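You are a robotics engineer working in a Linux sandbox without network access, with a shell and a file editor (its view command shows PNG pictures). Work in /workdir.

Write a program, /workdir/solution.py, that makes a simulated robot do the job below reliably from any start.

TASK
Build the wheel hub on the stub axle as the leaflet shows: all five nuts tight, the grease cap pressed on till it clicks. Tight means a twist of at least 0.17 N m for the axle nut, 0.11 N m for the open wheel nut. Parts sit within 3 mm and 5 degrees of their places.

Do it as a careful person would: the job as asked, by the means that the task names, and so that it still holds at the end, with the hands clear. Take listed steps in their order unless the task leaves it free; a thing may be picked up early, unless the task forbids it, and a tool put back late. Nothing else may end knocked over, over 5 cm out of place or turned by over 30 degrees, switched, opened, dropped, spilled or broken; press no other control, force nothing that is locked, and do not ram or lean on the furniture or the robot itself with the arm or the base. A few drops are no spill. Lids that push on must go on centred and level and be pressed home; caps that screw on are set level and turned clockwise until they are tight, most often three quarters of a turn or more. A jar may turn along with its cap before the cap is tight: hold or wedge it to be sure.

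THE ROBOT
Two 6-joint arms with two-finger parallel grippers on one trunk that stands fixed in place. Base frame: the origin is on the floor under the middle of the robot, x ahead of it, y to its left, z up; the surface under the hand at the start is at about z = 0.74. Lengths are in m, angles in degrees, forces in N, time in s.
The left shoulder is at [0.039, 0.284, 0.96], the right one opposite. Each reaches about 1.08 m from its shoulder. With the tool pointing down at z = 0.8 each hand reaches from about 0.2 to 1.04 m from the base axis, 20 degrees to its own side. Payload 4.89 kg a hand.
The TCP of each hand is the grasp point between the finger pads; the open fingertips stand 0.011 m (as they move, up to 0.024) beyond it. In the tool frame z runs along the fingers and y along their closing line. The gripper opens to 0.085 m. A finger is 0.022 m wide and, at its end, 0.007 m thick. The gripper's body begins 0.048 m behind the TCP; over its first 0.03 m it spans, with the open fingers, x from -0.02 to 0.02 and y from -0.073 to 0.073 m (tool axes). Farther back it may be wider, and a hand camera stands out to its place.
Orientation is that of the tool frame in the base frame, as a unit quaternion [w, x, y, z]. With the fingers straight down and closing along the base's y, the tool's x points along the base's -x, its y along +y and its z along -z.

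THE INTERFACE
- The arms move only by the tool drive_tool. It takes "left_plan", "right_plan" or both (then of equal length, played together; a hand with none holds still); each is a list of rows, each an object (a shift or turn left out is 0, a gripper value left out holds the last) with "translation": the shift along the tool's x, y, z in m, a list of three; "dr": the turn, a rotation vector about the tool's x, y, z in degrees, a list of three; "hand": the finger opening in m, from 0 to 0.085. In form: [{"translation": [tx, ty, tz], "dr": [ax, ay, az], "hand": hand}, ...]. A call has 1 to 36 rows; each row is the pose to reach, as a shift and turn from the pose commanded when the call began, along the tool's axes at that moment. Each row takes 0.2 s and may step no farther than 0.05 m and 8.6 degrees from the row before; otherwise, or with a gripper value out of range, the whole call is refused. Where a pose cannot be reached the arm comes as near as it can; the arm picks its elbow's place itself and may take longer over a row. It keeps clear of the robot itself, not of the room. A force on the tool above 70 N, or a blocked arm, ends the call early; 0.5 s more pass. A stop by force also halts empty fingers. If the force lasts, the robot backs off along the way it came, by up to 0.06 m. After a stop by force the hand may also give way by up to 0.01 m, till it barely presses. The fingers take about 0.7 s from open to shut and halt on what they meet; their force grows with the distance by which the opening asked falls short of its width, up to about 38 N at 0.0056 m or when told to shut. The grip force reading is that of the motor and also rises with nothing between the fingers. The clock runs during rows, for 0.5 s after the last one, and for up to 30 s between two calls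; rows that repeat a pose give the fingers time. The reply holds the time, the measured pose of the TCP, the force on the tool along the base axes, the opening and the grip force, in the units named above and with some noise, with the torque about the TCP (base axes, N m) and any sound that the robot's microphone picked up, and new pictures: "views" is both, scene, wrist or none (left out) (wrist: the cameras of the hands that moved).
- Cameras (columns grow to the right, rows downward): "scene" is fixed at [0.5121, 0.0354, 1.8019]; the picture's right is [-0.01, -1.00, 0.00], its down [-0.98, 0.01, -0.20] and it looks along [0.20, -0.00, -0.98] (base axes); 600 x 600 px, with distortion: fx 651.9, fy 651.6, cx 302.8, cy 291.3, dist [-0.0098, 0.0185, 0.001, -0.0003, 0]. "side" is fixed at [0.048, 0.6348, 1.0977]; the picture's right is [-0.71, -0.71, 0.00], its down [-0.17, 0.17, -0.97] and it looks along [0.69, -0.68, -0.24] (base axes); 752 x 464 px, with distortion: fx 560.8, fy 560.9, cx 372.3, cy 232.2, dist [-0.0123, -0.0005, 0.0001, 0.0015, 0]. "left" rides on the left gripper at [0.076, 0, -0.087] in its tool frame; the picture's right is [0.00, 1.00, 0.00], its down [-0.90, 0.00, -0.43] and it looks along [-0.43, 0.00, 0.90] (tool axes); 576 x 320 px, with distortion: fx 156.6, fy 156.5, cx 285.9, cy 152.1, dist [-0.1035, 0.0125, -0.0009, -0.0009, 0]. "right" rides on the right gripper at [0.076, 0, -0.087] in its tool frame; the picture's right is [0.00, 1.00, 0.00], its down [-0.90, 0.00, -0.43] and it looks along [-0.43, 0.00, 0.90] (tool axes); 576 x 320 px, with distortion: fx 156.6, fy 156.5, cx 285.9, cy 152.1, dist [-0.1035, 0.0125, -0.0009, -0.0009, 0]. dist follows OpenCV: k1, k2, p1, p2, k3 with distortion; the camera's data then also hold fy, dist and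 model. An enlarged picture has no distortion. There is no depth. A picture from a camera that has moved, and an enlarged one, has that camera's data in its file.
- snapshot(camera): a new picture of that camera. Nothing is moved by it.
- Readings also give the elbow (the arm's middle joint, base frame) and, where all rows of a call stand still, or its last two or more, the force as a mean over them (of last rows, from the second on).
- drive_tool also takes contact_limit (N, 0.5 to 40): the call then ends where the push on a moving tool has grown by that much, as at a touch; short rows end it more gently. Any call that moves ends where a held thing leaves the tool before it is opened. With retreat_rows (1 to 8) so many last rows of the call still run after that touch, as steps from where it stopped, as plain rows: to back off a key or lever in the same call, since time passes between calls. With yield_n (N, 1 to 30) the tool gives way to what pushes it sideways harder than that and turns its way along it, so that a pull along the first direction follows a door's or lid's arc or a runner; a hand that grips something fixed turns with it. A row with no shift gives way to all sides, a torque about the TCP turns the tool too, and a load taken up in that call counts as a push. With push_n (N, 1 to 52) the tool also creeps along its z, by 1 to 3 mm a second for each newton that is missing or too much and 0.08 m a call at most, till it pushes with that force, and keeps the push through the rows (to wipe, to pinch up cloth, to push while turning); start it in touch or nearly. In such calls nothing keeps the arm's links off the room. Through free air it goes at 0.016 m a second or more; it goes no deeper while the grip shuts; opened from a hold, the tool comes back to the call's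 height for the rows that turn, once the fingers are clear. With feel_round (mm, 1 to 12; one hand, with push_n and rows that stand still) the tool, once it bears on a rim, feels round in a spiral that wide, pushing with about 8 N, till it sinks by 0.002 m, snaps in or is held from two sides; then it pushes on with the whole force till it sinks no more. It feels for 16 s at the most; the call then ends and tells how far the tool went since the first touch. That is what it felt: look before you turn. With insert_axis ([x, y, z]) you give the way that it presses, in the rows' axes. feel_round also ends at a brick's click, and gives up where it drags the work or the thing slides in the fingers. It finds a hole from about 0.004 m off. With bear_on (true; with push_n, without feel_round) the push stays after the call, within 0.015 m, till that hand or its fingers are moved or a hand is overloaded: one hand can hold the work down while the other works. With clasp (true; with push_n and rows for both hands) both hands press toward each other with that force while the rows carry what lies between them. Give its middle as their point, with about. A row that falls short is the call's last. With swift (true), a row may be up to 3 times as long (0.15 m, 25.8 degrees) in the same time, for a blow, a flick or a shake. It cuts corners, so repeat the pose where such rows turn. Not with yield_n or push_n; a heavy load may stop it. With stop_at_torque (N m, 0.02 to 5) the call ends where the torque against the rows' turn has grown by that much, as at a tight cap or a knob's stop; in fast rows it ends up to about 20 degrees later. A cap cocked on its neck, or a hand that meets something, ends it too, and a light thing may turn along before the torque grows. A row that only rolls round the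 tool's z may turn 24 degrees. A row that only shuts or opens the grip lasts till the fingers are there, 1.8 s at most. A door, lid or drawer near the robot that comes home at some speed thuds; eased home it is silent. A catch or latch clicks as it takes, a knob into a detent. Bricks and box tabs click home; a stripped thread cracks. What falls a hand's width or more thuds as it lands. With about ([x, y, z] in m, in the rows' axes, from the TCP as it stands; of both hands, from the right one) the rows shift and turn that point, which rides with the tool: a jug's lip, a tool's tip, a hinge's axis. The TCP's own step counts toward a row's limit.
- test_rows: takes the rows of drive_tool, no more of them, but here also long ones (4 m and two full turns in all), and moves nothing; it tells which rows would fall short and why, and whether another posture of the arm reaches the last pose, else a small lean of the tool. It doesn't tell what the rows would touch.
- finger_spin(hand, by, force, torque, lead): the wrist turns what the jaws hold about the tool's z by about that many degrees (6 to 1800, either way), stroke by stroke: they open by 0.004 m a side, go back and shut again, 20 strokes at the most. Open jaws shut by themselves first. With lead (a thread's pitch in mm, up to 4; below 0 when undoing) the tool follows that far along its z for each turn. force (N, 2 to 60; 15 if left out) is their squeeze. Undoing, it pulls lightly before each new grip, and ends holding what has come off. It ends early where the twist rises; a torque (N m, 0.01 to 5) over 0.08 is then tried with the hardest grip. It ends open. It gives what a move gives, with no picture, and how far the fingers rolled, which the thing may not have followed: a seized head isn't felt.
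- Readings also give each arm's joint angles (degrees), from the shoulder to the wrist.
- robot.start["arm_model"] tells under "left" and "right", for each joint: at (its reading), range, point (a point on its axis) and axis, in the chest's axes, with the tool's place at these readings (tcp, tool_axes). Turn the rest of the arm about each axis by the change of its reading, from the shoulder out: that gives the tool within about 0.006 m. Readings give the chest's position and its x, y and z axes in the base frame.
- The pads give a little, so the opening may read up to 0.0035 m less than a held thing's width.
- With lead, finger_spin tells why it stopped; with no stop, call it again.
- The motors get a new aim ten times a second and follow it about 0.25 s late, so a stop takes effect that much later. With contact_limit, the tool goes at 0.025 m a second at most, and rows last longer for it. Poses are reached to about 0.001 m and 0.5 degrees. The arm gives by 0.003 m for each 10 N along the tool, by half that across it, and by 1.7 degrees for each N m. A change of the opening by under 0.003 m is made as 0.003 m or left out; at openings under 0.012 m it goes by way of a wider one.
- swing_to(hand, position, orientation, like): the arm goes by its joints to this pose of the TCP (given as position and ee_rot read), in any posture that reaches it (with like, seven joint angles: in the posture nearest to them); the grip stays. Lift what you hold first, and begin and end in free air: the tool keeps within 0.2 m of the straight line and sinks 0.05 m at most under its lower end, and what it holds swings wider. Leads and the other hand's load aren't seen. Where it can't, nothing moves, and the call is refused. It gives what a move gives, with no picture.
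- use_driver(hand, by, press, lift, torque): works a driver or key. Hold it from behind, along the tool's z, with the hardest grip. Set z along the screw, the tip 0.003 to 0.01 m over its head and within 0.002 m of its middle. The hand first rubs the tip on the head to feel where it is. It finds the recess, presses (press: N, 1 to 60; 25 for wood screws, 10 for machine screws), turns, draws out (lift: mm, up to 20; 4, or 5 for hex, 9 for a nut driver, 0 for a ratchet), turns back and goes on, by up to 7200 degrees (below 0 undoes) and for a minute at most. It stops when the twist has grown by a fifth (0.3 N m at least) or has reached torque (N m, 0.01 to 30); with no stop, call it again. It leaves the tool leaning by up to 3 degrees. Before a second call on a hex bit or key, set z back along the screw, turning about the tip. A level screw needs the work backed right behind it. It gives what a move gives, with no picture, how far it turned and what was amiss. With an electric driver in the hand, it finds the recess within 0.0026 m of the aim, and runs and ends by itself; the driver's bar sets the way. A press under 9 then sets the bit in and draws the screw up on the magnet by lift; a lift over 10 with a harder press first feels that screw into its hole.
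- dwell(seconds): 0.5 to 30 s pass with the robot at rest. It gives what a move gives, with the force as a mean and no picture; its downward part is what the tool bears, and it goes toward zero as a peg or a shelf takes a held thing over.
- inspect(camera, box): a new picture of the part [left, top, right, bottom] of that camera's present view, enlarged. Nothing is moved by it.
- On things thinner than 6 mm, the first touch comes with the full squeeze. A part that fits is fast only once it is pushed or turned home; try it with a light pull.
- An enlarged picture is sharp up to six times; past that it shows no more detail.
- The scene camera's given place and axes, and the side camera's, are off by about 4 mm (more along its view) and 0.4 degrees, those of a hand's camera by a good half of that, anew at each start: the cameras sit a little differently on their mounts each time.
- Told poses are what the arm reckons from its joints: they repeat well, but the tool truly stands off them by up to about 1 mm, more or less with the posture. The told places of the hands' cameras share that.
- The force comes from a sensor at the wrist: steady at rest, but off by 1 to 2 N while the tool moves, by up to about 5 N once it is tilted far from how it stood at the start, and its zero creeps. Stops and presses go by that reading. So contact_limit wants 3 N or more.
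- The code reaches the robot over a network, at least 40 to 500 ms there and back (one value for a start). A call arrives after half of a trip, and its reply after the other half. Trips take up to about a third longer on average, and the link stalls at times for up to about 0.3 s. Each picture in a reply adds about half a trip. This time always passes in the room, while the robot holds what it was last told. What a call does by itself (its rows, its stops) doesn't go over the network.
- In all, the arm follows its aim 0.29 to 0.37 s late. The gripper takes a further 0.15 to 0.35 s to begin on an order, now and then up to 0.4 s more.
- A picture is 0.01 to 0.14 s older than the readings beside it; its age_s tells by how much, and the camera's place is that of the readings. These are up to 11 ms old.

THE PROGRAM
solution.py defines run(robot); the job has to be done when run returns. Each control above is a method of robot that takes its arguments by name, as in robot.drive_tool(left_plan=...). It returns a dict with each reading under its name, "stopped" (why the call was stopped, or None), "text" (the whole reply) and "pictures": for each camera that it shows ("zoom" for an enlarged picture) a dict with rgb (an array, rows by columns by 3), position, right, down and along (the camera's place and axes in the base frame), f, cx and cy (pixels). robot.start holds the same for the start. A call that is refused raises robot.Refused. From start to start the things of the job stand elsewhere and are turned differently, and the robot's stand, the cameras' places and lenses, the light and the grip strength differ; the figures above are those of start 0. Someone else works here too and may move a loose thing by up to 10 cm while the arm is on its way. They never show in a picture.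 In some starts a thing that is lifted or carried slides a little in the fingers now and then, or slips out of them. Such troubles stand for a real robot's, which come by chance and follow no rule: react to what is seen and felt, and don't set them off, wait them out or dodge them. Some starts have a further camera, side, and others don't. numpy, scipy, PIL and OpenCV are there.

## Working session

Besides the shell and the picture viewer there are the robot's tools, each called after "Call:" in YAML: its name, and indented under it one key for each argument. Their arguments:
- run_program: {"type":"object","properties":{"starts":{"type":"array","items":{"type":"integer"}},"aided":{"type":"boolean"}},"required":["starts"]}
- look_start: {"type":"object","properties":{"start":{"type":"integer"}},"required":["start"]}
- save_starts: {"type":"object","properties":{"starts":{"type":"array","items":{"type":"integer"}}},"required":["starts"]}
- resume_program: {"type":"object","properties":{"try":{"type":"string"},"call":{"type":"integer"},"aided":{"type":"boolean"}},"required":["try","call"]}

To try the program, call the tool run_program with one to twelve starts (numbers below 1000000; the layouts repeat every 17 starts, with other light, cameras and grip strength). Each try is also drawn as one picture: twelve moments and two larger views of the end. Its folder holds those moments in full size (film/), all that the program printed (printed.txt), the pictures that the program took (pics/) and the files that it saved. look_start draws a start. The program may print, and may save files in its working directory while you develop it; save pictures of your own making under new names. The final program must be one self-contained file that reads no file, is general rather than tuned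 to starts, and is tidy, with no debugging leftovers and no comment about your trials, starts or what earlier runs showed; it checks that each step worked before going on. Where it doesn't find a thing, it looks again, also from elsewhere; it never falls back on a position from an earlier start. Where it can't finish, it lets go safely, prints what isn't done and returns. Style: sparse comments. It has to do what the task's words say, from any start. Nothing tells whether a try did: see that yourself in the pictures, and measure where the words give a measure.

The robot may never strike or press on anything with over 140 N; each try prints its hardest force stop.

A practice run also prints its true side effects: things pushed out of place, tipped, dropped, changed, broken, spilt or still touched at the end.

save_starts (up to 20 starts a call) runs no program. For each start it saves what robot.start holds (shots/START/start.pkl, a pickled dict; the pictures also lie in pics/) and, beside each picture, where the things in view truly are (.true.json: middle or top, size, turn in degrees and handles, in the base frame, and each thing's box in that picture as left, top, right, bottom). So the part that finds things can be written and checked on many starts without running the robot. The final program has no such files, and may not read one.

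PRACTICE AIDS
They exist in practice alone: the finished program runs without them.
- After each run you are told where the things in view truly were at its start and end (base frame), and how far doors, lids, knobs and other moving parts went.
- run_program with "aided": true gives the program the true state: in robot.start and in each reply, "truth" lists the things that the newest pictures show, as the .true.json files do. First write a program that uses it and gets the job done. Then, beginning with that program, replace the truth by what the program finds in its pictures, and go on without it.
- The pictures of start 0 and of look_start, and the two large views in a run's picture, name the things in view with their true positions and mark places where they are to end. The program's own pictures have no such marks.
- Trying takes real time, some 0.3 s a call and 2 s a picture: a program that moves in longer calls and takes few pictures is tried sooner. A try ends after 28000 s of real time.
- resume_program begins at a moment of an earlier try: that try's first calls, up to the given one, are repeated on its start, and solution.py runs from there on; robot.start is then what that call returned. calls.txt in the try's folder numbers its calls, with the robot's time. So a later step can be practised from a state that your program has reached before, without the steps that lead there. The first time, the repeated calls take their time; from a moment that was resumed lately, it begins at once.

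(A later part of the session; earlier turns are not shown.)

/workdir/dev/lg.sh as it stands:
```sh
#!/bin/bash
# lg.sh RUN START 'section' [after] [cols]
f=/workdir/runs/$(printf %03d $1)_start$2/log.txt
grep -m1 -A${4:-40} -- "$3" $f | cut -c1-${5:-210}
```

```bash
cd /workdir && for s in 29 36 37 35 40; do echo "== $s"; grep -v '^\[' runs/015_start$s/log.txt | grep -E 'large|SETBACK|=====' | head -24 | cut -c1-190; done
```

```text
== 29
    ===== finding the parts
    large <stub axle [780.7 199.3 740.9] yaw -0.2 lean [-0.  -0.1] m 0.90> [0.9, 0.45, 0.47, 0.55]
    large <leaflet [1137.5  239.5  748.3] yaw -17.2 lean [ 0.1 -0. ] m 0.89> [0.61, 0.89, 0.83, 0.86]
    large <hub [833.1 395.5 741.4] yaw -35.6 lean [ 0.  -0.1] m 0.85> [0.85, 0.42, 0.85, 0.64]
    ===== inner bearing
    ===== spacer
    ===== making room for the hub
    ===== hub
    SETBACK no hub is at hand
    large <hub [833.1 395.5 741.4] yaw -35.6 lean [ 0.  -0.1] m 0.85> [0.85, 0.84, 0.31, 0.35]
    SETBACK no hub is at hand
    large <hub [833.1 395.5 741.4] yaw -35.6 lean [ 0.  -0.1] m 0.85> [0.85, 0.84, 0.31, 0.35]
    SETBACK no hub is at hand
    large <hub [833.1 395.5 741.5] yaw -35.7 lean [ 0.  -0.1] m 0.84> [0.84, 0.84, 0.28, 0.35]
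    SETBACK no hub is at hand
    large <hub [833.1 395.5 741.5] yaw -35.6 lean [ 0.  -0.1] m 0.84> [0.84, 0.84, 0.3, 0.37]
    SETBACK no hub is at hand
    large <hub [831.1 395.1 745.3] yaw -35.7 lean [-0. -0.] m 0.84> [0.84, 0.84, 0.3, 0.35]
    SETBACK no hub is at hand
    large <hub [833.1 395.5 741.4] yaw -35.6 lean [ 0.  -0.1] m 0.84> [0.84, 0.84, 0.3, 0.35]
    SETBACK no hub is at hand
== 36
    ===== finding the parts
    large <stub axle [775.6 141.3 740.3] yaw 0.1 lean [-0.  -0.1] m 0.90> [0.9, 0.5, 0.46, 0.35]
    large <leaflet [1131.5   63.5  746. ] yaw -11.6 lean [0.1 0.1] m 0.86> [0.86, 0.74, 0.75, 0.81]
    large <hub [820.  406.8 741. ] yaw 26.5 lean [ 0. -0.] m 0.82> [0.82, 0.4, 0.44, 0.81]
    ===== inner bearing
    ===== spacer
    ===== making room for the hub
    ===== hub
    SETBACK no hub is at hand
    large <hub [820.  406.8 741. ] yaw 26.4 lean [ 0. -0.] m 0.83> [0.83, 0.46, 0.59, 0.8]
    SETBACK no hub is at hand
    large <hub [820.  406.8 741. ] yaw 26.5 lean [ 0. -0.] m 0.83> [0.83, 0.46, 0.6, 0.8]
    SETBACK no hub is at hand
    large <hub [820.  406.8 740.9] yaw 26.7 lean [ 0. -0.] m 0.81> [0.81, 0.46, 0.62, 0.81]
    SETBACK no hub is at hand
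    large <hub [820.  406.8 740.9] yaw 26.5 lean [ 0. -0.] m 0.83> [0.83, 0.45, 0.62, 0.8]
    SETBACK no hub is at hand
    large <hub [820.  406.8 740.9] yaw 26.5 lean [ 0. -0.] m 0.82> [0.82, 0.46, 0.6, 0.8]
    SETBACK no hub is at hand
    large <hub [820.  406.8 740.9] yaw 26.5 lean [ 0. -0.] m 0.82> [0.82, 0.45, 0.61, 0.8]
    SETBACK no hub is at hand
== 37
    ===== finding the parts
    large <stub axle [724.9 193.5 740.1] yaw -0.2 lean [-0.1 -0. ] m 0.91> [0.91, 0.42, 0.45, 0.59]
    large <leaflet [1057.5  222.   743.1] yaw -15.7 lean [-0.1 -0. ] m 1.00> [1.0, 1.0, 1.0, 1.0]
    large <hub [725.  459.1 740.2] yaw 17.9 lean [-0.  0.] m 0.82> [0.82, 0.65, 0.82, 0.4]
    ===== inner bearing
    ===== spacer
    ===== making room for the hub
    ===== hub
    SETBACK no hub is at hand
    large <hub [731.4 452.7 739.4] yaw 38.5 lean [-0.  0.] m 0.84> [0.84, 0.82, 0.61, 0.4]
    SETBACK no hub is at hand
    large <hub [731.5 452.7 739.4] yaw 38.4 lean [-0.  0.] m 0.83> [0.83, 0.82, 0.61, 0.38]
    SETBACK no hub is at hand
    large <hub [731.5 452.7 739.4] yaw 38.5 lean [-0.  0.] m 0.83> [0.83, 0.82, 0.63, 0.38]
    SETBACK no hub is at hand
    large <hub [731.5 452.7 739.4] yaw 38.4 lean [-0.  0.] m 0.83> [0.83, 0.82, 0.61, 0.39]
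    SETBACK no hub is at hand
    large <hub [731.4 452.7 739.4] yaw 38.5 lean [-0.  0.] m 0.83> [0.83, 0.82, 0.61, 0.37]
    SETBACK no hub is at hand
    large <hub [731.4 452.7 739.4] yaw 38.5 lean [-0.  0.] m 0.83> [0.83, 0.82, 0.61, 0.37]
    SETBACK no hub is at hand
== 35
    ===== finding the parts
    large <stub axle [822.2 109.3 739.5] yaw 0.1 lean [ 0.1 -0.1] m 0.91> [0.91, 0.38, 0.42, 0.31]
    large <leaflet [1168.1   67.7  741.8] yaw 17.7 lean [-0.1 -0.1] m 0.98> [0.98, 0.98, 0.98, 0.98]
    large <hub [865.3 426.  741.3] yaw 17.1 lean [ 0.  -0.1] m 0.85> [0.85, 0.82, 0.39, 0.24]
    ===== inner bearing
    ===== spacer
    ===== making room for the hub
    ===== hub
    SETBACK no hub is at hand
    large <hub [865.3 426.  741.4] yaw 17.3 lean [ 0.  -0.1] m 0.85> [0.85, 0.82, 0.34, 0.3]
    ===== outer bearing
    ===== washer
    ===== axle nut
    ===== grease cap
    ===== wheel nut 1
    ===== wheel nut 2
    ===== wheel nut 3
    ===== wheel nut 4
== 40
    ===== finding the parts
    large <stub axle [822.4 154.7 740.2] yaw -0.2 lean [ 0. -0.] m 0.91> [0.91, 0.58, 0.48, 0.56]
    large <leaflet [1169.5  130.4  744.4] yaw -5.8 lean [0.1 0. ] m 1.00> [1.0, 0.57, 0.58, 1.0]
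    large <hub [728.2 318.1 740.3] yaw -23.3 lean [ 0. -0.] m 0.83> [0.83, 0.41, 0.42, 0.64]
    ===== inner bearing
    ===== spacer
    ===== making room for the hub
    ===== hub
    SETBACK no hub is at hand
    large <hub [728.6 317.5 741.4] yaw -25.6 lean [-0. -0.] m 0.84> [0.84, 0.54, 0.66, 0.84]
    ===== outer bearing
    ===== washer
    ===== axle nut
    ===== grease cap
    SETBACK the hand met something on its way down
    SETBACK the grease cap slipped out of the fingers
    SETBACK the grease cap jams on its way down
    SETBACK the grease cap jams on its way down
    SETBACK the grease cap jams on its way down
    SETBACK the grease cap jams on its way down
    SETBACK the grease cap jams on its way down
```

```bash
cd /workdir && dev/lg.sh 15 29 '===== hub' 30 250; dev/lg.sh 15 37 '===== hub' 30 250;  dev/lg.sh 15 40 '===== hub' 30 250; cat dev/dm.py
```

```text
    ===== hub
    grip <tool [833.  395.5 788.5] yaw 180.0 lean [ 0. -0.] m 0.00> room 16.3
[58] 109.7 L drive_ n7 h71  [833.  395.9 888.2] yaw 0.0 [0.1 0.2] F [-0.2 -1.   0.6] T [ 0.14 -0.03  0.01] w 71.2 g 0.1 
[59] 112.4 L drive_ n10  {'contact_limit': 8} [833.5 395.7 845.3] yaw -0.1 [0.1 0.2] F [ 0.3 -0.4  0.5] T [0.05 0.05 0.02] w 71.2 g 0.1 
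    look <hub [833.1 395.5 739.3] yaw -35.6 lean [ 0.  -0.1] m 0.85> -> <hub [830.4 394.3 792.2] yaw -180.0 lean [0. 0.] m 0.97> [0.84, 0.97]
    grip <tool [823.9 393.9 764.7] yaw -176.3 lean [  2.9 -44.9] m 0.00> room 6.6
[61] 115.7 L drive_ n4   [833.1 395.6 888.1] yaw -0.1 [0.1 0.2] F [ 0.  -0.5  0.3] T [0.08 0.01 0.  ] w 71.2 g 0.2 
[62] 118.0 L drive_ n8 h75  [824.3 393.4 889.4] yaw 4.0 [  3.  -45.1] F [-1.1  0.6  0.8] T [-0.04 -0.01 -0.03] w 75.2 g 0.1 
[63] 120.8 L drive_ n10  {'contact_limit': 8} [824.  393.5 846.3] yaw 4.0 [  3. -45.] F [-0.3  0.8  1.4] T [-0.07  0.11 -0.04] w 75.2 g 0.1 
    look <hub [830.4 394.3 792.2] yaw -180.0 lean [0. 0.] m 0.97> -> <hub [831.3 394.  787.3] yaw 180.0 lean [ 0.  -0.2] m 1.00> [0.81, 1.0]
    grip <tool [834.3 399.8 759.9] yaw -116.8 lean [-40.2  20.3] m 0.00> room 6.5
[65] 123.7 L drive_ n4   [824.  393.7 889.5] yaw 4.0 [  3. -45.] F [-0.6  0.5  1.1] T [-0.04  0.05 -0.02] w 75.2 g 0.1 
[66] 128.2 L drive_ n19 h75  [834.8 399.8 889.2] yaw 63.1 [-40.   20.2] F [ 1.5 -0.3 -0.9] T [ 0.    0.2  -0.14] w 75.2 g 0.1 
[67] 131.1 L drive_ n11  {'contact_limit': 8} [834.4 399.8 841.7] yaw 63.0 [-40.   20.3] F [ 0.8  0.  -0.7] T [-0.03  0.11 -0.05] w 75.2 g 0.0 
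    look <hub [831.3 394.  787.3] yaw 180.0 lean [ 0.  -0.2] m 1.00> -> <hub [832.1 393.6 739.7] yaw -35.8 lean [-0.1  0.1] m 0.78> [0.78, 0.36, 0.69]
    grip <tool [832.2 393.7 788.9] yaw -170.0 lean [ 0. -0.] m 0.00> room 16.3
[69] 135.1 L drive_ n5   [834.4 400.1 889.7] yaw 63.0 [-40.   20.3] F [ 1.6  0.3 -1.5] T [-0.13  0.23 -0.12] w 75.2 g 0.0 
[70] 138.6 L drive_ n14 h71  [831.8 393.6 888.5] yaw 10.1 [-0.   0.1] F [ 0.  -0.6  0. ] T [0.08 0.01 0.01] w 71.2 g 0.0 
[71] 141.3 L drive_ n10  {'contact_limit': 8} [832.5 393.6 845.8] yaw 10.1 [-0.   0.2] F [-0.1 -0.2  1. ] T [ 0.03 -0.01  0.02] w 71.2 g 0.0 
    look <hub [832.1 393.6 739.7] yaw -35.8 lean [-0.1  0.1] m 0.78> -> <hub [830.8 394.  791.9] yaw 180.0 lean [ 0. -0.] m 0.94> [0.84, 0.94]
    grip <tool [824.3 393.  764.5] yaw -170.6 lean [  7.3 -44.4] m 0.00> room 6.5
[73] 144.8 L drive_ n4   [832.2 393.5 888.5] yaw 10.1 [-0.   0.2] F [ 0.4 -0.6  0.1] T [ 0.1   0.06 -0.01] w 71.2 g 0.0 
[74] 146.9 L drive_ n7 h75  [823.7 393.5 889.8] yaw 9.4 [  7.1 -44.5] F [-0.8  1.1  1.2] T [-0.11  0.03 -0.07] w 75.2 g 0.0 
[75] 149.6 L drive_ n10  {'contact_limit': 8} [824.5 393.4 846.2] yaw 9.4 [  7.1 -44.4] F [-0.4  0.8  1.1] T [-0.08  0.07 -0.04] w 75.2 g 0.1 
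    look <hub [830.8 394.  791.9] yaw 180.0 lean [ 0. -0.] m 0.94> -> <hub [831.3 394.  787.5] yaw 179.6 lean [ 0.  -0.2] m 1.00> [0.82, 1.0]
    grip <tool [834.5 399.7 760. ] yaw -118.9 lean [-39.4  21.8] m 0.00> room 6.5
[77] 152.5 L drive_ n4   [824.4 393.5 889.1] yaw 9.4 [  7.1 -44.4] F [-0.6 -0.1  1.3] T [0.01 0.07 0.04] w 75.2 g 0.0 
[78] 157.0 L drive_ n18 h75  [834.4 399.4 889.6] yaw 61.1 [-39.3  21.6] F [ 1.4  0.1 -1.3] T [-0.1   0.21 -0.11] w 75.2 g 0.1 
[79] 159.9 L drive_ n11  {'contact_limit': 8} [834.4 399.4 841.6] yaw 61.1 [-39.3  21.6] F [ 1.2 -0.1 -0.5] T [ 0.    0.15 -0.08] w 75.2 g 0.0 
    look <hub [831.3 394.  787.5] yaw 179.6 lean [ 0.  -0.2] m 1.00> -> <hub [832.  394.  739.4] yaw -35.8 lean [-0.1  0.1] m 0.76> [0.76, 0.48, 0.71]
    grip <tool [832.  394.  788.6] yaw -170.0 lean [ 0. -0.] m 0.00> room 16.3
    ===== hub
    grip <tool [725.  459.1 788.4] yaw -170.0 lean [ 0. -0.] m 0.00> room 16.3
[62] 122.9 L drive_ n8 h71  [725.4 459.1 888.7] yaw 9.9 [ 0.  -0.1] F [ 0.5 -0.7 -0.3] T [0.11 0.06 0.  ] w 70.7 g 0.1 
[63] 125.8 L drive_ n10  {'contact_limit': 8} [725.8 459.  846.1] yaw 9.9 [ 0.1 -0.1] F [0.  0.1 0.4] T [-0.01  0.    0.  ] w 70.7 g 0.0 
    look <hub [725.  459.1 739.2] yaw 17.9 lean [-0.  0.] m 0.82> -> <hub [724.1 458.8 791.7] yaw -180.0 lean [0. 0.] m 0.94> [0.85, 0.94]
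    grip <tool [717.8 457.1 764.2] yaw -164.7 lean [ 11.9 -43.4] m 0.00> room 6.6
[65] 129.6 L drive_ n4   [725.2 459.  889. ] yaw 9.9 [ 0.1 -0.1] F [-0.1 -0.1 -0.8] T [ 0.   -0.02 -0.01] w 70.7 g 0.0 
[66] 132.1 L drive_ n8 h75  [718.1 456.9 889.5] yaw 15.3 [ 12.  -43.2] F [ 0.4 -1.  -0.5] T [ 0.11 -0.01  0.08] w 74.9 g 0.1 
[67] 135.0 L drive_ n10  {'contact_limit': 8} [717.9 457.2 846.3] yaw 15.2 [ 11.9 -43.3] F [ 0.3 -1.   0.2] T [0.09 0.06 0.07] w 74.9 g 0.1 
    look <hub [724.1 458.8 791.7] yaw -180.0 lean [0. 0.] m 0.94> -> <hub [724.2 459.1 787.3] yaw 179.9 lean [ 0.  -0.2] m 1.00> [0.88, 1.0]
    grip <tool [730.6 460.8 759.9] yaw -165.0 lean [-11.6  43.5] m 0.00> room 6.7
[69] 138.6 L drive_ n4   [718.  457.2 889.5] yaw 15.2 [ 11.9 -43.3] F [ 0.6 -0.7 -0.1] T [0.06 0.04 0.05] w 74.9 g 0.0 
[70] 142.1 L drive_ n13 h75  [730.7 461.  889.4] yaw 14.9 [-11.6  43.4] F [1.5 0.3 1.2] T [ 0.    0.08 -0.02] w 74.9 g 0.1 
[71] 145.2 L drive_ n11  {'contact_limit': 8} [731.  461.2 841.6] yaw 15.0 [-11.8  43.4] F [0.9 0.1 1.6] T [ 0.01 -0.04 -0.01] w 74.9 g 0.0 
    look <hub [724.2 459.1 787.3] yaw 179.9 lean [ 0.  -0.2] m 1.00> -> <hub [724.7 459.1 739.8] yaw 18.1 lean [-0.1  0.1] m 0.82> [0.82, 0.0, 0.76]
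    grip <tool [724.8 459.1 789. ] yaw -170.0 lean [ 0. -0.] m 0.00> room 16.3
[73] 149.6 L drive_ n5   [730.5 461.1 889.4] yaw 15.0 [-11.8  43.4] F [1.4 0.4 0.9] T [-0.03  0.08 -0.01] w 74.9 g 0.0 
[74] 152.2 L drive_ n8 h71  [725.1 459.2 888.7] yaw 10.0 [0.2 0.1] F [0.  0.1 0.1] T [ 0.   -0.01 -0.02] w 70.7 g 0.1 
[75] 155.1 L drive_ n10  {'contact_limit': 8} [724.8 458.5 846.2] yaw 10.0 [0.2 0.1] F [-0.1  0.1  0.6] T [ 0.   -0.02 -0.01] w 70.7 g 0.1 
    look <hub [724.7 459.1 739.8] yaw 18.1 lean [-0.1  0.1] m 0.82> -> <hub [724.5 459.  740.2] yaw 18.0 lean [-0. -0.] m 0.88> [0.88]
[77] 157.5 L drive_ n2 h71  [724.6 458.5 846.1] yaw 10.0 [-0.2 -0.2] F [0.  0.2 1. ] T [-0.03  0.   -0.01] w 70.7 g 0.0 
[78] 161.0 L drive_ n13  {'contact_limit': 8} [724.7 458.8 789.6] yaw 10.0 [-0.2 -0.2] F [0.1 0.4 0.8] T [-0.03  0.02  0.01] w 70.7 g 0.0 
[79] 163.4 L drive_ n1 h0  [724.5 459.  788.8] yaw 10.0 [ 0.  -0.2] F [-0.2  0.5  0.5] T [ 0.03  0.05 -0.02] w 57.2 g 20.8 
[80] 164.5 L drive_ n1   [724.5 459.1 788.8] yaw 10.0 [ 0.  -0.2] F [-0.8  0.3  0.7] T [ 0.12  0.   -0.02] w 57.2 g 20.5 
[81] 167.0 L drive_ n8   [724.3 458.9 890.6] yaw 10.0 [ 0.  -0.2] F [ 0.   0.5 -7. ] T [-0.05 -0.01 -0.02] w 57.2 g 20.4 
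[82] 168.5 L drive_ n3   [731.3 453.4 889.7] yaw 20.0 [ 0.  -0.1] F [-0.9  0.5 -6.4] T [-0.07 -0.13 -0.01] w 57.2 g 20.7 
[83] 172.4 L drive_ n15  {'contact_limit': 8} [730.5 453.9 822.8] yaw 19.9 [ 0.  -0.1] F [ 0.1  0.2 -6.4] T [-0.01  0.01  0.  ] w 57.2 g 21.1 
[84] 175.5 L drive_ n12  {'contact_limit': 5} [730.5 453.6 788.7] yaw 19.9 [ 0.  -0.1] F [ 0.3  1.  -5. ] T [-0.1  -0.03  0.01] w 57.2 g 20.7 stopped in row 12 (left hand): CONTACT
[85] 177.0 L drive_ n1 h70  [730.5 453.6 788.8] yaw 20.0 [ 0.  -0.1] F [-0.5  0.4 -1.2] T [-0.06 -0.04  0.  ] w 70.4 g 0.1 
    grip <tool [730.5 453.6 788.4] yaw -160.0 lean [ 0. -0.] m 0.00> room 16.3
[86] 178.9 L drive_ n5   [730.4 453.6 845.8] yaw 20.0 [ 0.  -0.1] F [-0.4  0.6 -0.2] T [-0.09 -0.06 -0.02] w 70.4 g 0.0 
    ===== hub
    grip <tool [728.1 318.1 787.5] yaw 180.0 lean [ 0. -0.] m 0.00> room 16.3
[100] 200.1 L drive_ n9   [661.5 147.4 887.6] yaw -19.9 [-0.2  0.4] F [-0.3  0.3 -0.5] T [-0.07 -0.03 -0.03] w 32.0 g 0.1 
[101] 202.0 L drive_ n6 h71  [728.  318.6 887. ] yaw -0.0 [ 0.1 -0. ] F [-0.2  0.1  0.5] T [-0.02 -0.04  0.01] w 71.2 g 0.0 
[102] 204.8 L drive_ n10  {'contact_limit': 8} [728.4 318.  844.5] yaw 0.0 [ 0.2 -0. ] F [-0.4  0.3  0.7] T [-0.04 -0.04  0.02] w 71.2 g 0.0 
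    look <hub [728.2 318.1 738.3] yaw -23.3 lean [ 0. -0.] m 0.83> -> <hub [727.2 317.6 790.9] yaw -180.0 lean [-0.  0.] m 0.91> [0.86, 0.91]
    grip <tool [720.7 317.  763.4] yaw -174.8 lean [  4.1 -44.8] m 0.00> room 6.6
[104] 208.4 L drive_ n4   [728.4 317.9 887.4] yaw -0.0 [ 0.2 -0. ] F [ 0.   0.6 -0.6] T [-0.08 -0.01  0.01] w 71.2 g 0.0 
[105] 210.7 L drive_ n8 h75  [720.6 317.  887.7] yaw 5.1 [  4.  -44.9] F [ 1.3 -1.9 -1.1] T [0.25 0.07 0.22] w 75.2 g 0.0 
[106] 213.5 L drive_ n10  {'contact_limit': 8} [720.2 316.8 845.2] yaw 5.1 [  4.  -44.9] F [ 1.2 -2.1 -1.1] T [0.26 0.09 0.21] w 75.2 g 0.0 
    look <hub [727.2 317.6 790.9] yaw -180.0 lean [-0.  0.] m 0.91> -> <hub [727.5 317.6 786.5] yaw 179.5 lean [ 0.  -0.2] m 1.00> [0.82, 1.0]
    grip <tool [734.1 318.  759.1] yaw -177.1 lean [-2.2 44.9] m 0.00> room 6.7
[108] 216.7 L drive_ n4   [720.5 317.  887.9] yaw 5.1 [  4.  -44.9] F [ 1.2 -1.8 -2. ] T [ 0.21 -0.02  0.19] w 75.2 g 0.2 
[109] 220.0 L drive_ n13 h75  [734.6 317.7 888.3] yaw 2.9 [-2.3 45. ] F [-2.1  1.3  1.2] T [-0.15 -0.4   0.12] w 75.2 g 0.1 
[110] 223.0 L drive_ n11  {'contact_limit': 8} [734.2 317.8 840.9] yaw 3.0 [-2.3 45. ] F [-2.   1.6  1.3] T [-0.19 -0.4   0.19] w 75.2 g 0.0 
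    look <hub [727.5 317.6 786.5] yaw 179.5 lean [ 0.  -0.2] m 1.00> -> <hub [728.  317.8 738.9] yaw -23.1 lean [-0.   0.1] m 0.84> [0.84, 0.0, 0.75]
    grip <tool [728.1 317.8 788.1] yaw 180.0 lean [ 0. -0.] m 0.00> room 16.3
[112] 226.8 L drive_ n5   [734.1 318.3 888.6] yaw 3.0 [-2.3 45. ] F [-2.1  1.1  0.4] T [-0.14 -0.35  0.12] w 75.2 g 0.1 
[113] 229.0 L drive_ n7 h71  [728.  317.8 887.1] yaw -0.1 [-0.2  0.1] F [ 0.1  0.3 -0.2] T [-0.05 -0.01  0.  ] w 71.2 g 0.0 
[114] 231.7 L drive_ n10  {'contact_limit': 8} [728.4 317.7 845.1] yaw -0.1 [-0.2  0.1] F [0.2 0.6 0.5] T [-0.09  0.02  0.01] w 71.2 g 0.0 
    look <hub [728.  317.8 738.9] yaw -23.1 lean [-0.   0.1] m 0.84> -> <hub [728.  317.5 790. ] yaw 180.0 lean [-0. -0.] m 0.94> [0.85, 0.94]
    grip <tool [734.5 317.  762.6] yaw 176.3 lean [ 2.9 44.9] m 0.00> room 6.6
[116] 235.1 L drive_ n4   [728.5 317.7 887.4] yaw -0.1 [-0.2  0.1] F [ 0.   0.5 -0.5] T [-0.07  0.01 -0.02] w 71.2 g 0.0 
[117] 237.5 L drive_ n8 h75  [734. 317. 888.] yaw -3.8 [ 3.  44.9] F [-2.3  1.8  1.7] T [-0.2  -0.45  0.16] w 75.2 g 0.1 
[118] 240.2 L drive_ n10  {'contact_limit': 8} [734.5 317.1 844.2] yaw -3.7 [ 2.9 45. ] F [-2.2  1.4  1.5] T [-0.18 -0.43  0.12] w 75.2 g 0.0 
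    look <hub [728.  317.5 790. ] yaw 180.0 lean [-0. -0.] m 0.94> -> <hub [728.1 317.5 738.9] yaw -23.2 lean [-0.   0.1] m 0.80> [0.8, 0.0, 0.8]
    grip <tool [728.2 317.5 788.1] yaw 180.0 lean [ 0. -0.] m 0.00> room 16.3
[120] 244.0 L drive_ n4   [734.6 317.2 888.7] yaw -3.7 [ 2.9 45. ] F [-2.   1.4  0.7] T [-0.2  -0.33  0.13] w 75.2 g 0.0 
[121] 246.3 L drive_ n8 h71  [727.9 317.8 887.3] yaw 0.2 [ 0.  -0.5] F [-0.2  0.6 -0.2] T [-0.07 -0.03  0.01] w 71.2 g 0.0 
[122] 249.1 L drive_ n10  {'contact_limit': 8} [728.1 317.6 845.4] yaw 0.2 [ 0.  -0.5] F [0.2 0.4 0.5] T [-0.05  0.04 -0.01] w 71.2 g 0.1 
    look <hub [728.1 317.5 738.9] yaw -23.2 lean [-0.   0.1] m 0.80> -> <hub [727.2 317.4 791.2] yaw 180.0 lean [0. 0.] m 0.94> [0.86, 0.94]
import sys,glob; sys.path.insert(0,'/workdir/dev')
from util import *
# dm.py RUN:START:spec ...   spec = a-b | num | text
ims=[]
for arg in sys.argv[1:]:
    r,s,a=arg.split(':'); run=f'/workdir/runs/{int(r):03d}_start{s}'
    allf=sorted(glob.glob(f'{run}/dbg_*.jpg'))
    if a.replace('-','').isdigit():
        lo,hi=(list(map(int,a.split('-')))*2)[:2] if '-' not in a else map(int,a.split('-'))
        fs=[f for f in allf if lo<=int(f.split('dbg_')[1].split('_')[0])<=hi]
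    else: fs=sorted(glob.glob(f'{run}/**/*{a}*g',recursive=True))
    ims+=[cv2.imread(f) for f in fs]
ims=[i if i.shape[0]<=320 else cv2.resize(i,None,fx=320/i.shape[0],fy=320/i.shape[0],interpolation=cv2.INTER_AREA) for i in ims]
montage(ims,min(3,len(ims)),'/tmp/a.png')
```

```bash
cd /workdir && dev/lg.sh 15 40 '===== grease cap' 90 230
```

```text
    ===== grease cap
    grip <tool [ 917.3 -103.1  761.7] yaw -170.0 lean [ 1.6 -8.9] m 0.00> room 16.0
[329] 797.0 L drive_ n3   [820.1 151.6 890. ] yaw -60.3 [0.3 0.1] F [-0.6  0.4 -0.4] T [-0.05 -0.06 -0.01] w 37.2 g 0.1 
[330] 801.4 L drive_ n18 h85  [319.8 549.  998.5] yaw 0.0 [ 0.  -0.2] F [0.3 0.8 0.3] T [-0.11  0.06 -0.01] w 85.3 g 0.1 
[331] 806.1 R drive_ n20 h73  [ 915.9 -100.7  890.9] yaw 10.4 [ 1.8 -8.7] F [ 0.5 -0.7 -0.3] T [ 0.11  0.09 -0.01] w 72.7 g 0.1 
[332] 810.0 R drive_ n15  {'contact_limit': 8} [ 917.5 -103.6  823.6] yaw 9.8 [ 1.7 -8.8] F [ 0.7 -0.2 -0.1] T [ 0.03  0.11 -0.01] w 72.7 g 0.1 
    look <grease cap [ 918.6 -102.8  738.3] yaw -2.1 lean [0. 0.] m 0.93> -> <grease cap [ 919.2 -100.7  740. ] yaw 0.1 lean [ 0.  -0.1] m 0.87> [0.87, 0.48, 0.6]
[334] 811.9 R drive_ n2 h73  [ 917.2 -101.4  825.6] yaw 9.8 [ 1.7 -8.8] F [ 0.7 -0.6 -0.1] T [ 0.1   0.1  -0.01] w 72.7 g 0.0 
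[335] 815.5 R drive_ n14  {'contact_limit': 8} [ 917.8 -101.   763.8] yaw 9.8 [ 1.7 -8.8] F [ 1.2 -1.   0.3] T [0.16 0.2  0.02] w 72.7 g 0.1 
[336] 817.6 R drive_ n1 h0  [ 917.9 -101.3  764. ] yaw 9.8 [ 1.6 -9. ] F [ 0.8 -0.9  0.2] T [0.1  0.17 0.01] w 60.0 g 40.9 
[337] 818.6 R drive_ n1   [ 917.9 -101.3  764. ] yaw 9.8 [ 1.6 -9. ] F [ 0.8 -1.   0.1] T [0.15 0.12 0.01] w 60.0 g 40.7 
[338] 821.3 R drive_ n10   [ 917.7 -100.5  888.7] yaw 9.8 [ 1.5 -9. ] F [ 0.3 -0.7 -0.5] T [ 0.1   0.06 -0.03] w 60.0 g 41.2 
[339] 823.3 R drive_ n6   [719.5 -78.3 888.8] yaw 19.9 [ 2.8 -8.6] F [ 0.6 -0.6  0.1] T [ 0.08  0.1  -0.02] w 60.0 g 41.4 
[340] 826.1 R drive_ n20  {'contact_limit': 8} [719.5 -78.2 833.2] yaw 20.2 [ 2.8 -8.6] F [ 0.8 -0.5 -0.1] T [0.08 0.12 0.  ] w 48.8 g 0.1 heard: thud | stopped in row 12 (right hand): the held thing left the tool
    SETBACK the hand met something on its way down
[341] 827.3 R drive_ n2   [719.5 -78.2 833. ] yaw 20.1 [ 3.2 -8.3] F [ 0.8 -0.5  0. ] T [0.08 0.14 0.  ] w 0.0 g 31.4 
    SETBACK the grease cap slipped out of the fingers
[342] 828.6 R drive_ n1 h30  [719.6 -78.2 833. ] yaw 20.1 [ 3.2 -8.3] F [ 0.8 -0.4 -0. ] T [ 0.06  0.14 -0.01] w 30.0 g 0.0 
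[343] 830.4 R drive_ n5   [719.8 -78.2 889. ] yaw 20.1 [ 3.2 -8.3] F [ 0.3 -0.9 -0.4] T [ 0.12  0.07 -0.02] w 30.0 g 0.1 
[344] 834.5 R drive_ n17 h85  [ 319.8 -549.4  999.7] yaw 0.2 [0.2 0. ] F [ 0.9 -0.6  0. ] T [ 0.11  0.16 -0.03] w 85.3 g 0.1 
    stock peg(674,-173,738 1.00) wheel nut(920,9,738 0.95) wheel nut(985,39,738 0.95) wheel nut(661,147,738 0.92) wheel nut(750,-5,738 0.92) grease cap(656,-47,738 0.66)
    stock peg(674,-173,738 1.00) wheel nut(920,9,738 0.95) wheel nut(985,39,738 0.95) wheel nut(661,147,738 0.92) wheel nut(750,-5,738 0.92) grease cap(656,-47,738 0.66)
[362] 857.8 L drive_ n18 h85  [820.5 149.4 902.7] yaw -10.3 [ 0.2 -0.4] F [-0.2  0.6  0.4] T [-0.07 -0.03 -0.01] w 85.3 g 0.1 
    spindle <grease cap [822.1 149.3 819.9] yaw 0.2 lean [0.4 0. ] m 0.24> off [ 1.67 -0.3  -2.38]
    grip <tool [655.6 -47.3 769.1] yaw 150.0 lean [ 0. -0.] m 0.00> room 16.2
[364] 860.4 L drive_ n8 h73  [655.3 -47.2 886.9] yaw -30.1 [-0.  -0.1] F [-0.5  0.7  0.1] T [-0.09 -0.07  0.  ] w 73.2 g 0.0 
[365] 864.0 L drive_ n14  {'contact_limit': 8} [655.5 -47.3 824.2] yaw -30.0 [-0.  -0.1] F [-0.3  0.6  0.8] T [-0.05 -0.04 -0.01] w 73.2 g 0.0 
    look <grease cap [655.6 -47.3 738.3] yaw -7.3 lean [-0. -0.] m 0.66> -> <grease cap [658.2 -46.6 739.1] yaw 0.0 lean [-0.   0.1] m 0.75> [0.75, 0.22, 0.35]
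[367] 865.8 L drive_ n2 h73  [658.3 -46.5 825. ] yaw -30.0 [-0.  -0.1] F [-0.7  0.2  0.3] T [-0.01 -0.1  -0.01] w 73.2 g 0.1 
[368] 869.1 L drive_ n13  {'contact_limit': 8} [658.2 -46.5 769.6] yaw -30.0 [-0.  -0.1] F [-0.4  0.5  0.7] T [-0.07 -0.02  0.  ] w 73.2 g 0.0 
[369] 871.3 L drive_ n1 h0  [658.2 -46.5 769.9] yaw -30.0 [-0.  -0.1] F [-0.3  0.6  0.8] T [-0.1  -0.03  0.  ] w 59.2 g 41.5 
[370] 872.2 L drive_ n1   [658.2 -46.5 769.9] yaw -30.0 [-0.  -0.1] F [-0.3  0.7  0.8] T [-0.1  -0.02  0.01] w 59.2 g 41.4 
[371] 875.0 L drive_ n10   [658.1 -46.5 893.8] yaw -30.0 [-0.  -0.1] F [-0.2  0.3 -0.8] T [-0.02 -0.01 -0.03] w 59.2 g 41.2 
[372] 877.3 L drive_ n8   [820.4 149.9 893.2] yaw -10.6 [ 0.2 -0.5] F [-0.8  0.1 -0.4] T [-0.01 -0.12 -0.01] w 58.7 g 40.4 
    load <grease cap [ 0.1 -0.  30.8] yaw 149.9 lean [0.1 0.2] m 0.75> -> <grease cap [ 0.3  0.  29. ] yaw 149.9 lean [0.1 0.2] m 0.71>
    load <grease cap [ 0.1 -0.  30.8] yaw 149.9 lean [0.1 0.2] m 0.75> -> <grease cap [ 0.3  0.  29. ] yaw 149.9 lean [0.1 0.2] m 0.71>
[374] 879.1 L drive_ n3  {'contact_limit': 8} [820.8 148.9 883.6] yaw -10.7 [ 0. -0.] F [-0.1  0.7  0.2] T [-0.1   0.01 -0.02] w 58.7 g 40.2 
[375] 880.4 L drive_ n3  {'contact_limit': 8} [820.7 148.9 879.5] yaw -10.7 [ 0. -0.] F [-0.4  0.4  0.2] T [-0.05 -0.04 -0.01] w 58.7 g 41.1 
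[376] 882.1 L drive_ n18  {'contact_limit': 6} [821.  149.1 877.1] yaw -10.7 [ 0. -0.] F [-0.5  0.5  0.6] T [-0.1  -0.08 -0.01] w 58.7 g 40.4 stopped in row 5 (left hand): CONTACT
    lowered <grease cap [820.7 149.2 848.1] yaw 19.4 lean [-0.1  0.3] m 0.71> off [ 0.39 -0.39] lowest 109.7
[377] 899.4 L drive_ n3  {'push_n': 10, 'feel_round': 3} [821.7 152.1 877.1] yaw -11.3 [-0.2  0. ] F [-0.4  0.3  7.8] T [-0.07  0.04  0.01] w 58.7 g 40.8 the left tool went since the first touch: [0.0008, 0.0031, 0.0]
[378] 900.8 L drive_ n16  {'contact_limit': 6} [821.4 152.2 877.1] yaw -10.7 [-0.  -0.3] F [0.  0.4 0.4] T [-0.09 -0.07  0.  ] w 58.7 g 40.3 stopped in row 4 (left hand): CONTACT
    lowered <grease cap [821.3 152.3 848.1] yaw 19.4 lean [-0.1 -0.1] m 0.71> off [0.87 2.7 ] lowest 109.8
[379] 918.1 L drive_ n3  {'push_n': 10, 'feel_round': 3} [822.3 155.5 877. ] yaw -11.0 [ 0. -0.] F [-0.3  0.3  7.6] T [-0.11 -0.04 -0.05] w 58.7 g 40.3 the left tool went since the first touch: [0.0002, 0.0031, 0.0]
[380] 919.5 L drive_ n16  {'contact_limit': 6} [822.4 155.6 877. ] yaw -10.6 [ 0. -0.] F [-0.5  0.3  1. ] T [-0.04 -0.1  -0.02] w 58.7 g 40.6 stopped in row 3 (left hand): CONTACT
    lowered <grease cap [822.1 155.7 848. ] yaw 19.6 lean [-0.1  0.3] m 0.71> off [1.79 6.11] lowest 109.6
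[381] 936.8 L drive_ n3  {'push_n': 10, 'feel_round': 3} [821.6 158.9 877. ] yaw -11.0 [-0.2 -0.1] F [-0.4  0.1  7.7] T [ 0.01  0.   -0.01] w 58.7 g 40.8 the left tool went since the first touch: [-0.0005, 0.003, 0.0]
[382] 938.1 L drive_ n16  {'contact_limit': 6} [822.1 159.4 877. ] yaw -10.7 [-0.1 -0.2] F [-0.5 -0.2  0.9] T [-0.05  0.02 -0.01] w 58.7 g 40.5 stopped in row 3 (left hand): CONTACT
    lowered <grease cap [821.9 159.4 848. ] yaw 19.4 lean [-0.2  0. ] m 0.71> off [1.54 9.88] lowest 109.7
[383] 955.5 L drive_ n3  {'push_n': 10, 'feel_round': 3} [822.4 162.9 877. ] yaw -11.3 [-0.  -0.1] F [-0.5  0.3  7.6] T [-0.13  0.   -0.06] w 58.7 g 40.5 the left tool went since the first touch: [0.0001, 0.0034, 0.0]
    SETBACK the grease cap jams on its way down
[384] 956.9 L drive_ n3   [822.6 163.3 887.6] yaw -10.3 [ 0.1 -0.4] F [-0.4  0.4 -0.4] T [-0.05 -0.05  0.  ] w 58.7 g 41.2 
[385] 958.8 L drive_ n5   [855.5 312.7 892.4] yaw 20.3 [ 0.4 -0.3] F [-0.3  0.  -0.3] T [ 0.02 -0.04 -0.02] w 58.7 g 40.4 
[386] 963.5 L drive_ n20  {'contact_limit': 8} [855.6 312.5 803. ] yaw 20.2 [ 0.3 -0.3] F [-0.1  0.3  0.2] T [-0.02 -0.01 -0.02] w 58.7 g 41.0 
[387] 966.5 L drive_ n12  {'contact_limit': 5} [855.7 312.4 769.2] yaw 20.2 [ 0.3 -0.3] F [-0.2  0.4  0.7] T [-0.04 -0.04 -0.03] w 58.7 g 40.7 stopped in row 12 (left hand): CONTACT
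[388] 967.8 L drive_ n1 h72  [855.7 312.4 769.2] yaw 20.2 [ 0.3 -0.3] F [-0.2  0.4  0.4] T [-0.08 -0.04 -0.03] w 72.0 g 0.0 
[389] 970.4 L drive_ n9   [855.8 312.5 887.3] yaw 20.2 [ 0.3 -0.3] F [-0.3  0.2 -0.4] T [-0.01 -0.02 -0.03] w 72.0 g 0.1 
[390] 974.3 L drive_ n16 h85  [320.6 549.4 999.8] yaw 0.3 [-0.   0.2] F [ 0.   0.5 -0.1] T [-0.07  0.01 -0.03] w 84.8 g 0.0 
    stock peg(674,-173,738 1.00) wheel nut(920,9,738 0.96) wheel nut(985,39,738 0.94) wheel nut(750,-5,738 0.92) wheel nut(661,147,738 0.92) grease cap(856,312,738 0.77)
    stock peg(674,-173,738 1.00) wheel nut(920,9,738 0.96) wheel nut(985,39,738 0.94) wheel nut(750,-5,738 0.92) wheel nut(661,147,738 0.92) grease cap(856,312,738 0.77)
[408] 998.6 L drive_ n18 h85  [820.  148.6 903.8] yaw -10.4 [-0.  -0.1] F [-0.8  0.4  0.2] T [-0.05 -0.08 -0.03] w 84.8 g 0.0 
    spindle <grease cap [822.1 148.9 821.6] yaw 0.0 lean [ 0.7 -0.9] m 0.24> off [ 1.7  -0.66 -0.6 ]
    grip <tool [856.4 312.3 769.1] yaw 170.0 lean [ 0. -0.] m 0.00> room 11.7
[410] 1000.9 L drive_ n6 h73  [856.6 311.3 887.4] yaw -10.4 [-0.1 -0.2] F [-0.2  0.1  0.5] T [-0.05 -0.02 -0.01] w 72.7 g 0.1 
[411] 1004.5 L drive_ n14  {'contact_limit': 8} [856.1 312.2 824.1] yaw -9.9 [-0.  -0.1] F [-0.2  0.7  0.5] T [-0.08 -0.02 -0.01] w 72.7 g 0.0 
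    look <grease cap [856.4 312.3 738.3] yaw 3.9 lean [ 0. -0.] m 0.77> -> <grease cap [855.7 311.3 738.9] yaw -0.0 lean [-0.1  0.1] m 0.77> [0.77, 0.24, 0.39]
    grip <tool [855.7 311.3 769.7] yaw -160.0 lean [ 0. -0.] m 0.00> room 14.7
[413] 1007.1 L drive_ n6   [856.4 312.2 887.7] yaw -9.9 [-0.  -0.1] F [-0.3  0.5 -0.2] T [-0.07 -0.02 -0.01] w 72.7 g 0.1 
[414] 1008.9 L drive_ n5 h73  [855.5 311.4 887.9] yaw 19.9 [ 0. -0.] F [-0.3  0.7  0.1] T [-0.08 -0.05 -0.04] w 72.7 g 0.1 
[415] 1012.4 L drive_ n14  {'contact_limit': 8} [855.5 311.2 824.7] yaw 19.8 [ 0. -0.] F [-0.1  0.4  0.3] T [-0.07  0.   -0.01] w 72.7 g 0.2 
    look <grease cap [855.7 311.3 738.9] yaw -0.0 lean [-0.1  0.1] m 0.77> -> <grease cap [855.7 312.2 738.9] yaw -0.0 lean [-0.1  0.1] m 0.82> [0.82, 0.31, 0.26]
[417] 1014.3 L drive_ n2 h73  [855.8 312.7 824.8] yaw 19.8 [ 0. -0.] F [-0.7  0.6  0.3] T [-0.09 -0.09 -0.04] w 72.7 g 0.1 
[418] 1017.6 L drive_ n13  {'contact_limit': 8} [855.1 312.2 769.8] yaw 19.8 [ 0. -0.] F [0.  0.4 0.5] T [-0.08  0.03 -0.02] w 72.7 g 0.0 
[419] 1019.8 L drive_ n1 h0  [855.2 312.2 770. ] yaw 20.0 [ 0. -0.] F [-0.1  0.8  0.5] T [-0.12 -0.03 -0.01] w 58.7 g 41.2 
[420] 1020.8 L drive_ n1   [855.2 312.2 770. ] yaw 20.0 [ 0. -0.] F [-0.2  0.8  0.5] T [-0.15  0.03 -0.01] w 58.7 g 41.1 
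[421] 1023.5 L drive_ n10   [855.5 312.3 894.5] yaw 20.0 [ 0. -0.] F [-0.4  0.7 -0.5] T [-0.08 -0.05 -0.04] w 58.7 g 41.4 
[422] 1025.5 L drive_ n6   [820.1 149.3 894.5] yaw -10.6 [-0.2 -0.1] F [-0.4  0.9 -0.2] T [-0.12 -0.04 -0.02] w 58.7 g 41.6 
    load <grease cap [-0.5 -0.  31.1] yaw -160.0 lean [0.1 0.1] m 0.82> -> <grease cap [-0.5  0.1 30. ] yaw -159.8 lean [0.1 0.1] m 0.69>
    load <grease cap [-0.5 -0.  31.1] yaw -160.0 lean [0.1 0.1] m 0.82> -> <grease cap [-0.5  0.1 30. ] yaw -159.8 lean [0.1 0.1] m 0.69>
[424] 1027.2 L drive_ n3  {'contact_limit': 8} [820.1 149.5 884.6] yaw -10.4 [-0.2 -0.1] F [-0.8  0.8  0. ] T [-0.12 -0.09 -0.03] w 58.7 g 41.0 
[425] 1028.6 L drive_ n3  {'contact_limit': 8} [820.1 149.7 881.2] yaw -10.4 [0.2 0.2] F [-0.6  0.6  0.5] T [-0.07 -0.08 -0.02] w 58.7 g 41.5 
[426] 1030.2 L drive_ n18  {'contact_limit': 6} [820.5 149.5 878.1] yaw -10.4 [0.2 0.2] F [-0.7  0.4  1.3] T [-0.06 -0.01 -0.04] w 58.7 g 41.9 stopped in row 5 (left hand): CONTACT
    lowered <grease cap [820.9 149.6 848.1] yaw -30.7 lean [0.2 0.3] m 0.69> off [ 0.61 -0.06] lowest 109.7
[427] 1047.6 L drive_ n3  {'push_n': 10, 'feel_round': 3} [817.1 149.  877.9] yaw -11.4 [-0.1  0. ] F [-0.3  0.4  7.7] T [-0.15  0.02 -0.01] w 58.7 g 42.1 the left tool went since the first touch: [-0.0032, -0.0005, 0.0]
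[428] 1048.8 L drive_ n16  {'contact_limit': 6} [817.  149.3 877.9] yaw -10.8 [-0.1 -0.1] F [0.  0.5 0.5] T [-0.04 -0.04 -0.03] w 58.7 g 41.6 stopped in row 3 (left hand): CONTACT
    lowered <grease cap [817.6 149.2 847.9] yaw -31.0 lean [-0.2  0. ] m 0.69> off [-2.82 -0.36] lowest 109.6
[429] 1066.2 L drive_ n3  {'push_n': 10, 'feel_round': 3} [814.5 149.3 877.9] yaw -11.3 [-0.1 -0.3] F [-0.4  0.2  7.5] T [-0.16  0.02 -0.05] w 58.7 g 41.5 the left tool went since the first touch: [-0.0027, -0.0007, 0.0]
[430] 1067.7 L drive_ n16  {'contact_limit': 6} [813.8 150.2 877.9] yaw -10.3 [ 0.1 -0.5] F [-0.7  0.2  0.2] T [-0.08 -0.07 -0.02] w 58.7 g 40.6 stopped in row 4 (left hand): CONTACT
    lowered <grease cap [814.6 150.2 847.9] yaw -30.5 lean [ 0.  -0.3] m 0.69> off [-5.93  0.6 ] lowest 109.5
[431] 1085.0 L drive_ n3  {'push_n': 10, 'feel_round': 3} [810.4 150.3 877.9] yaw -11.0 [-0.  -0.3] F [-0.5  0.3  7.5] T [-0.11 -0.09 -0.04] w 58.7 g 41.5 the left tool went since the first touch: [-0.0032, -0.0003, 0.0]
[432] 1086.2 L drive_ n16  {'contact_limit': 6} [809.9 151.  878.2] yaw -10.0 [ 0.3 -0.1] F [-0.6 -0.1  1. ] T [-0.06 -0.05 -0.04] w 58.7 g 41.9 stopped in row 3 (left hand): CONTACT
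```

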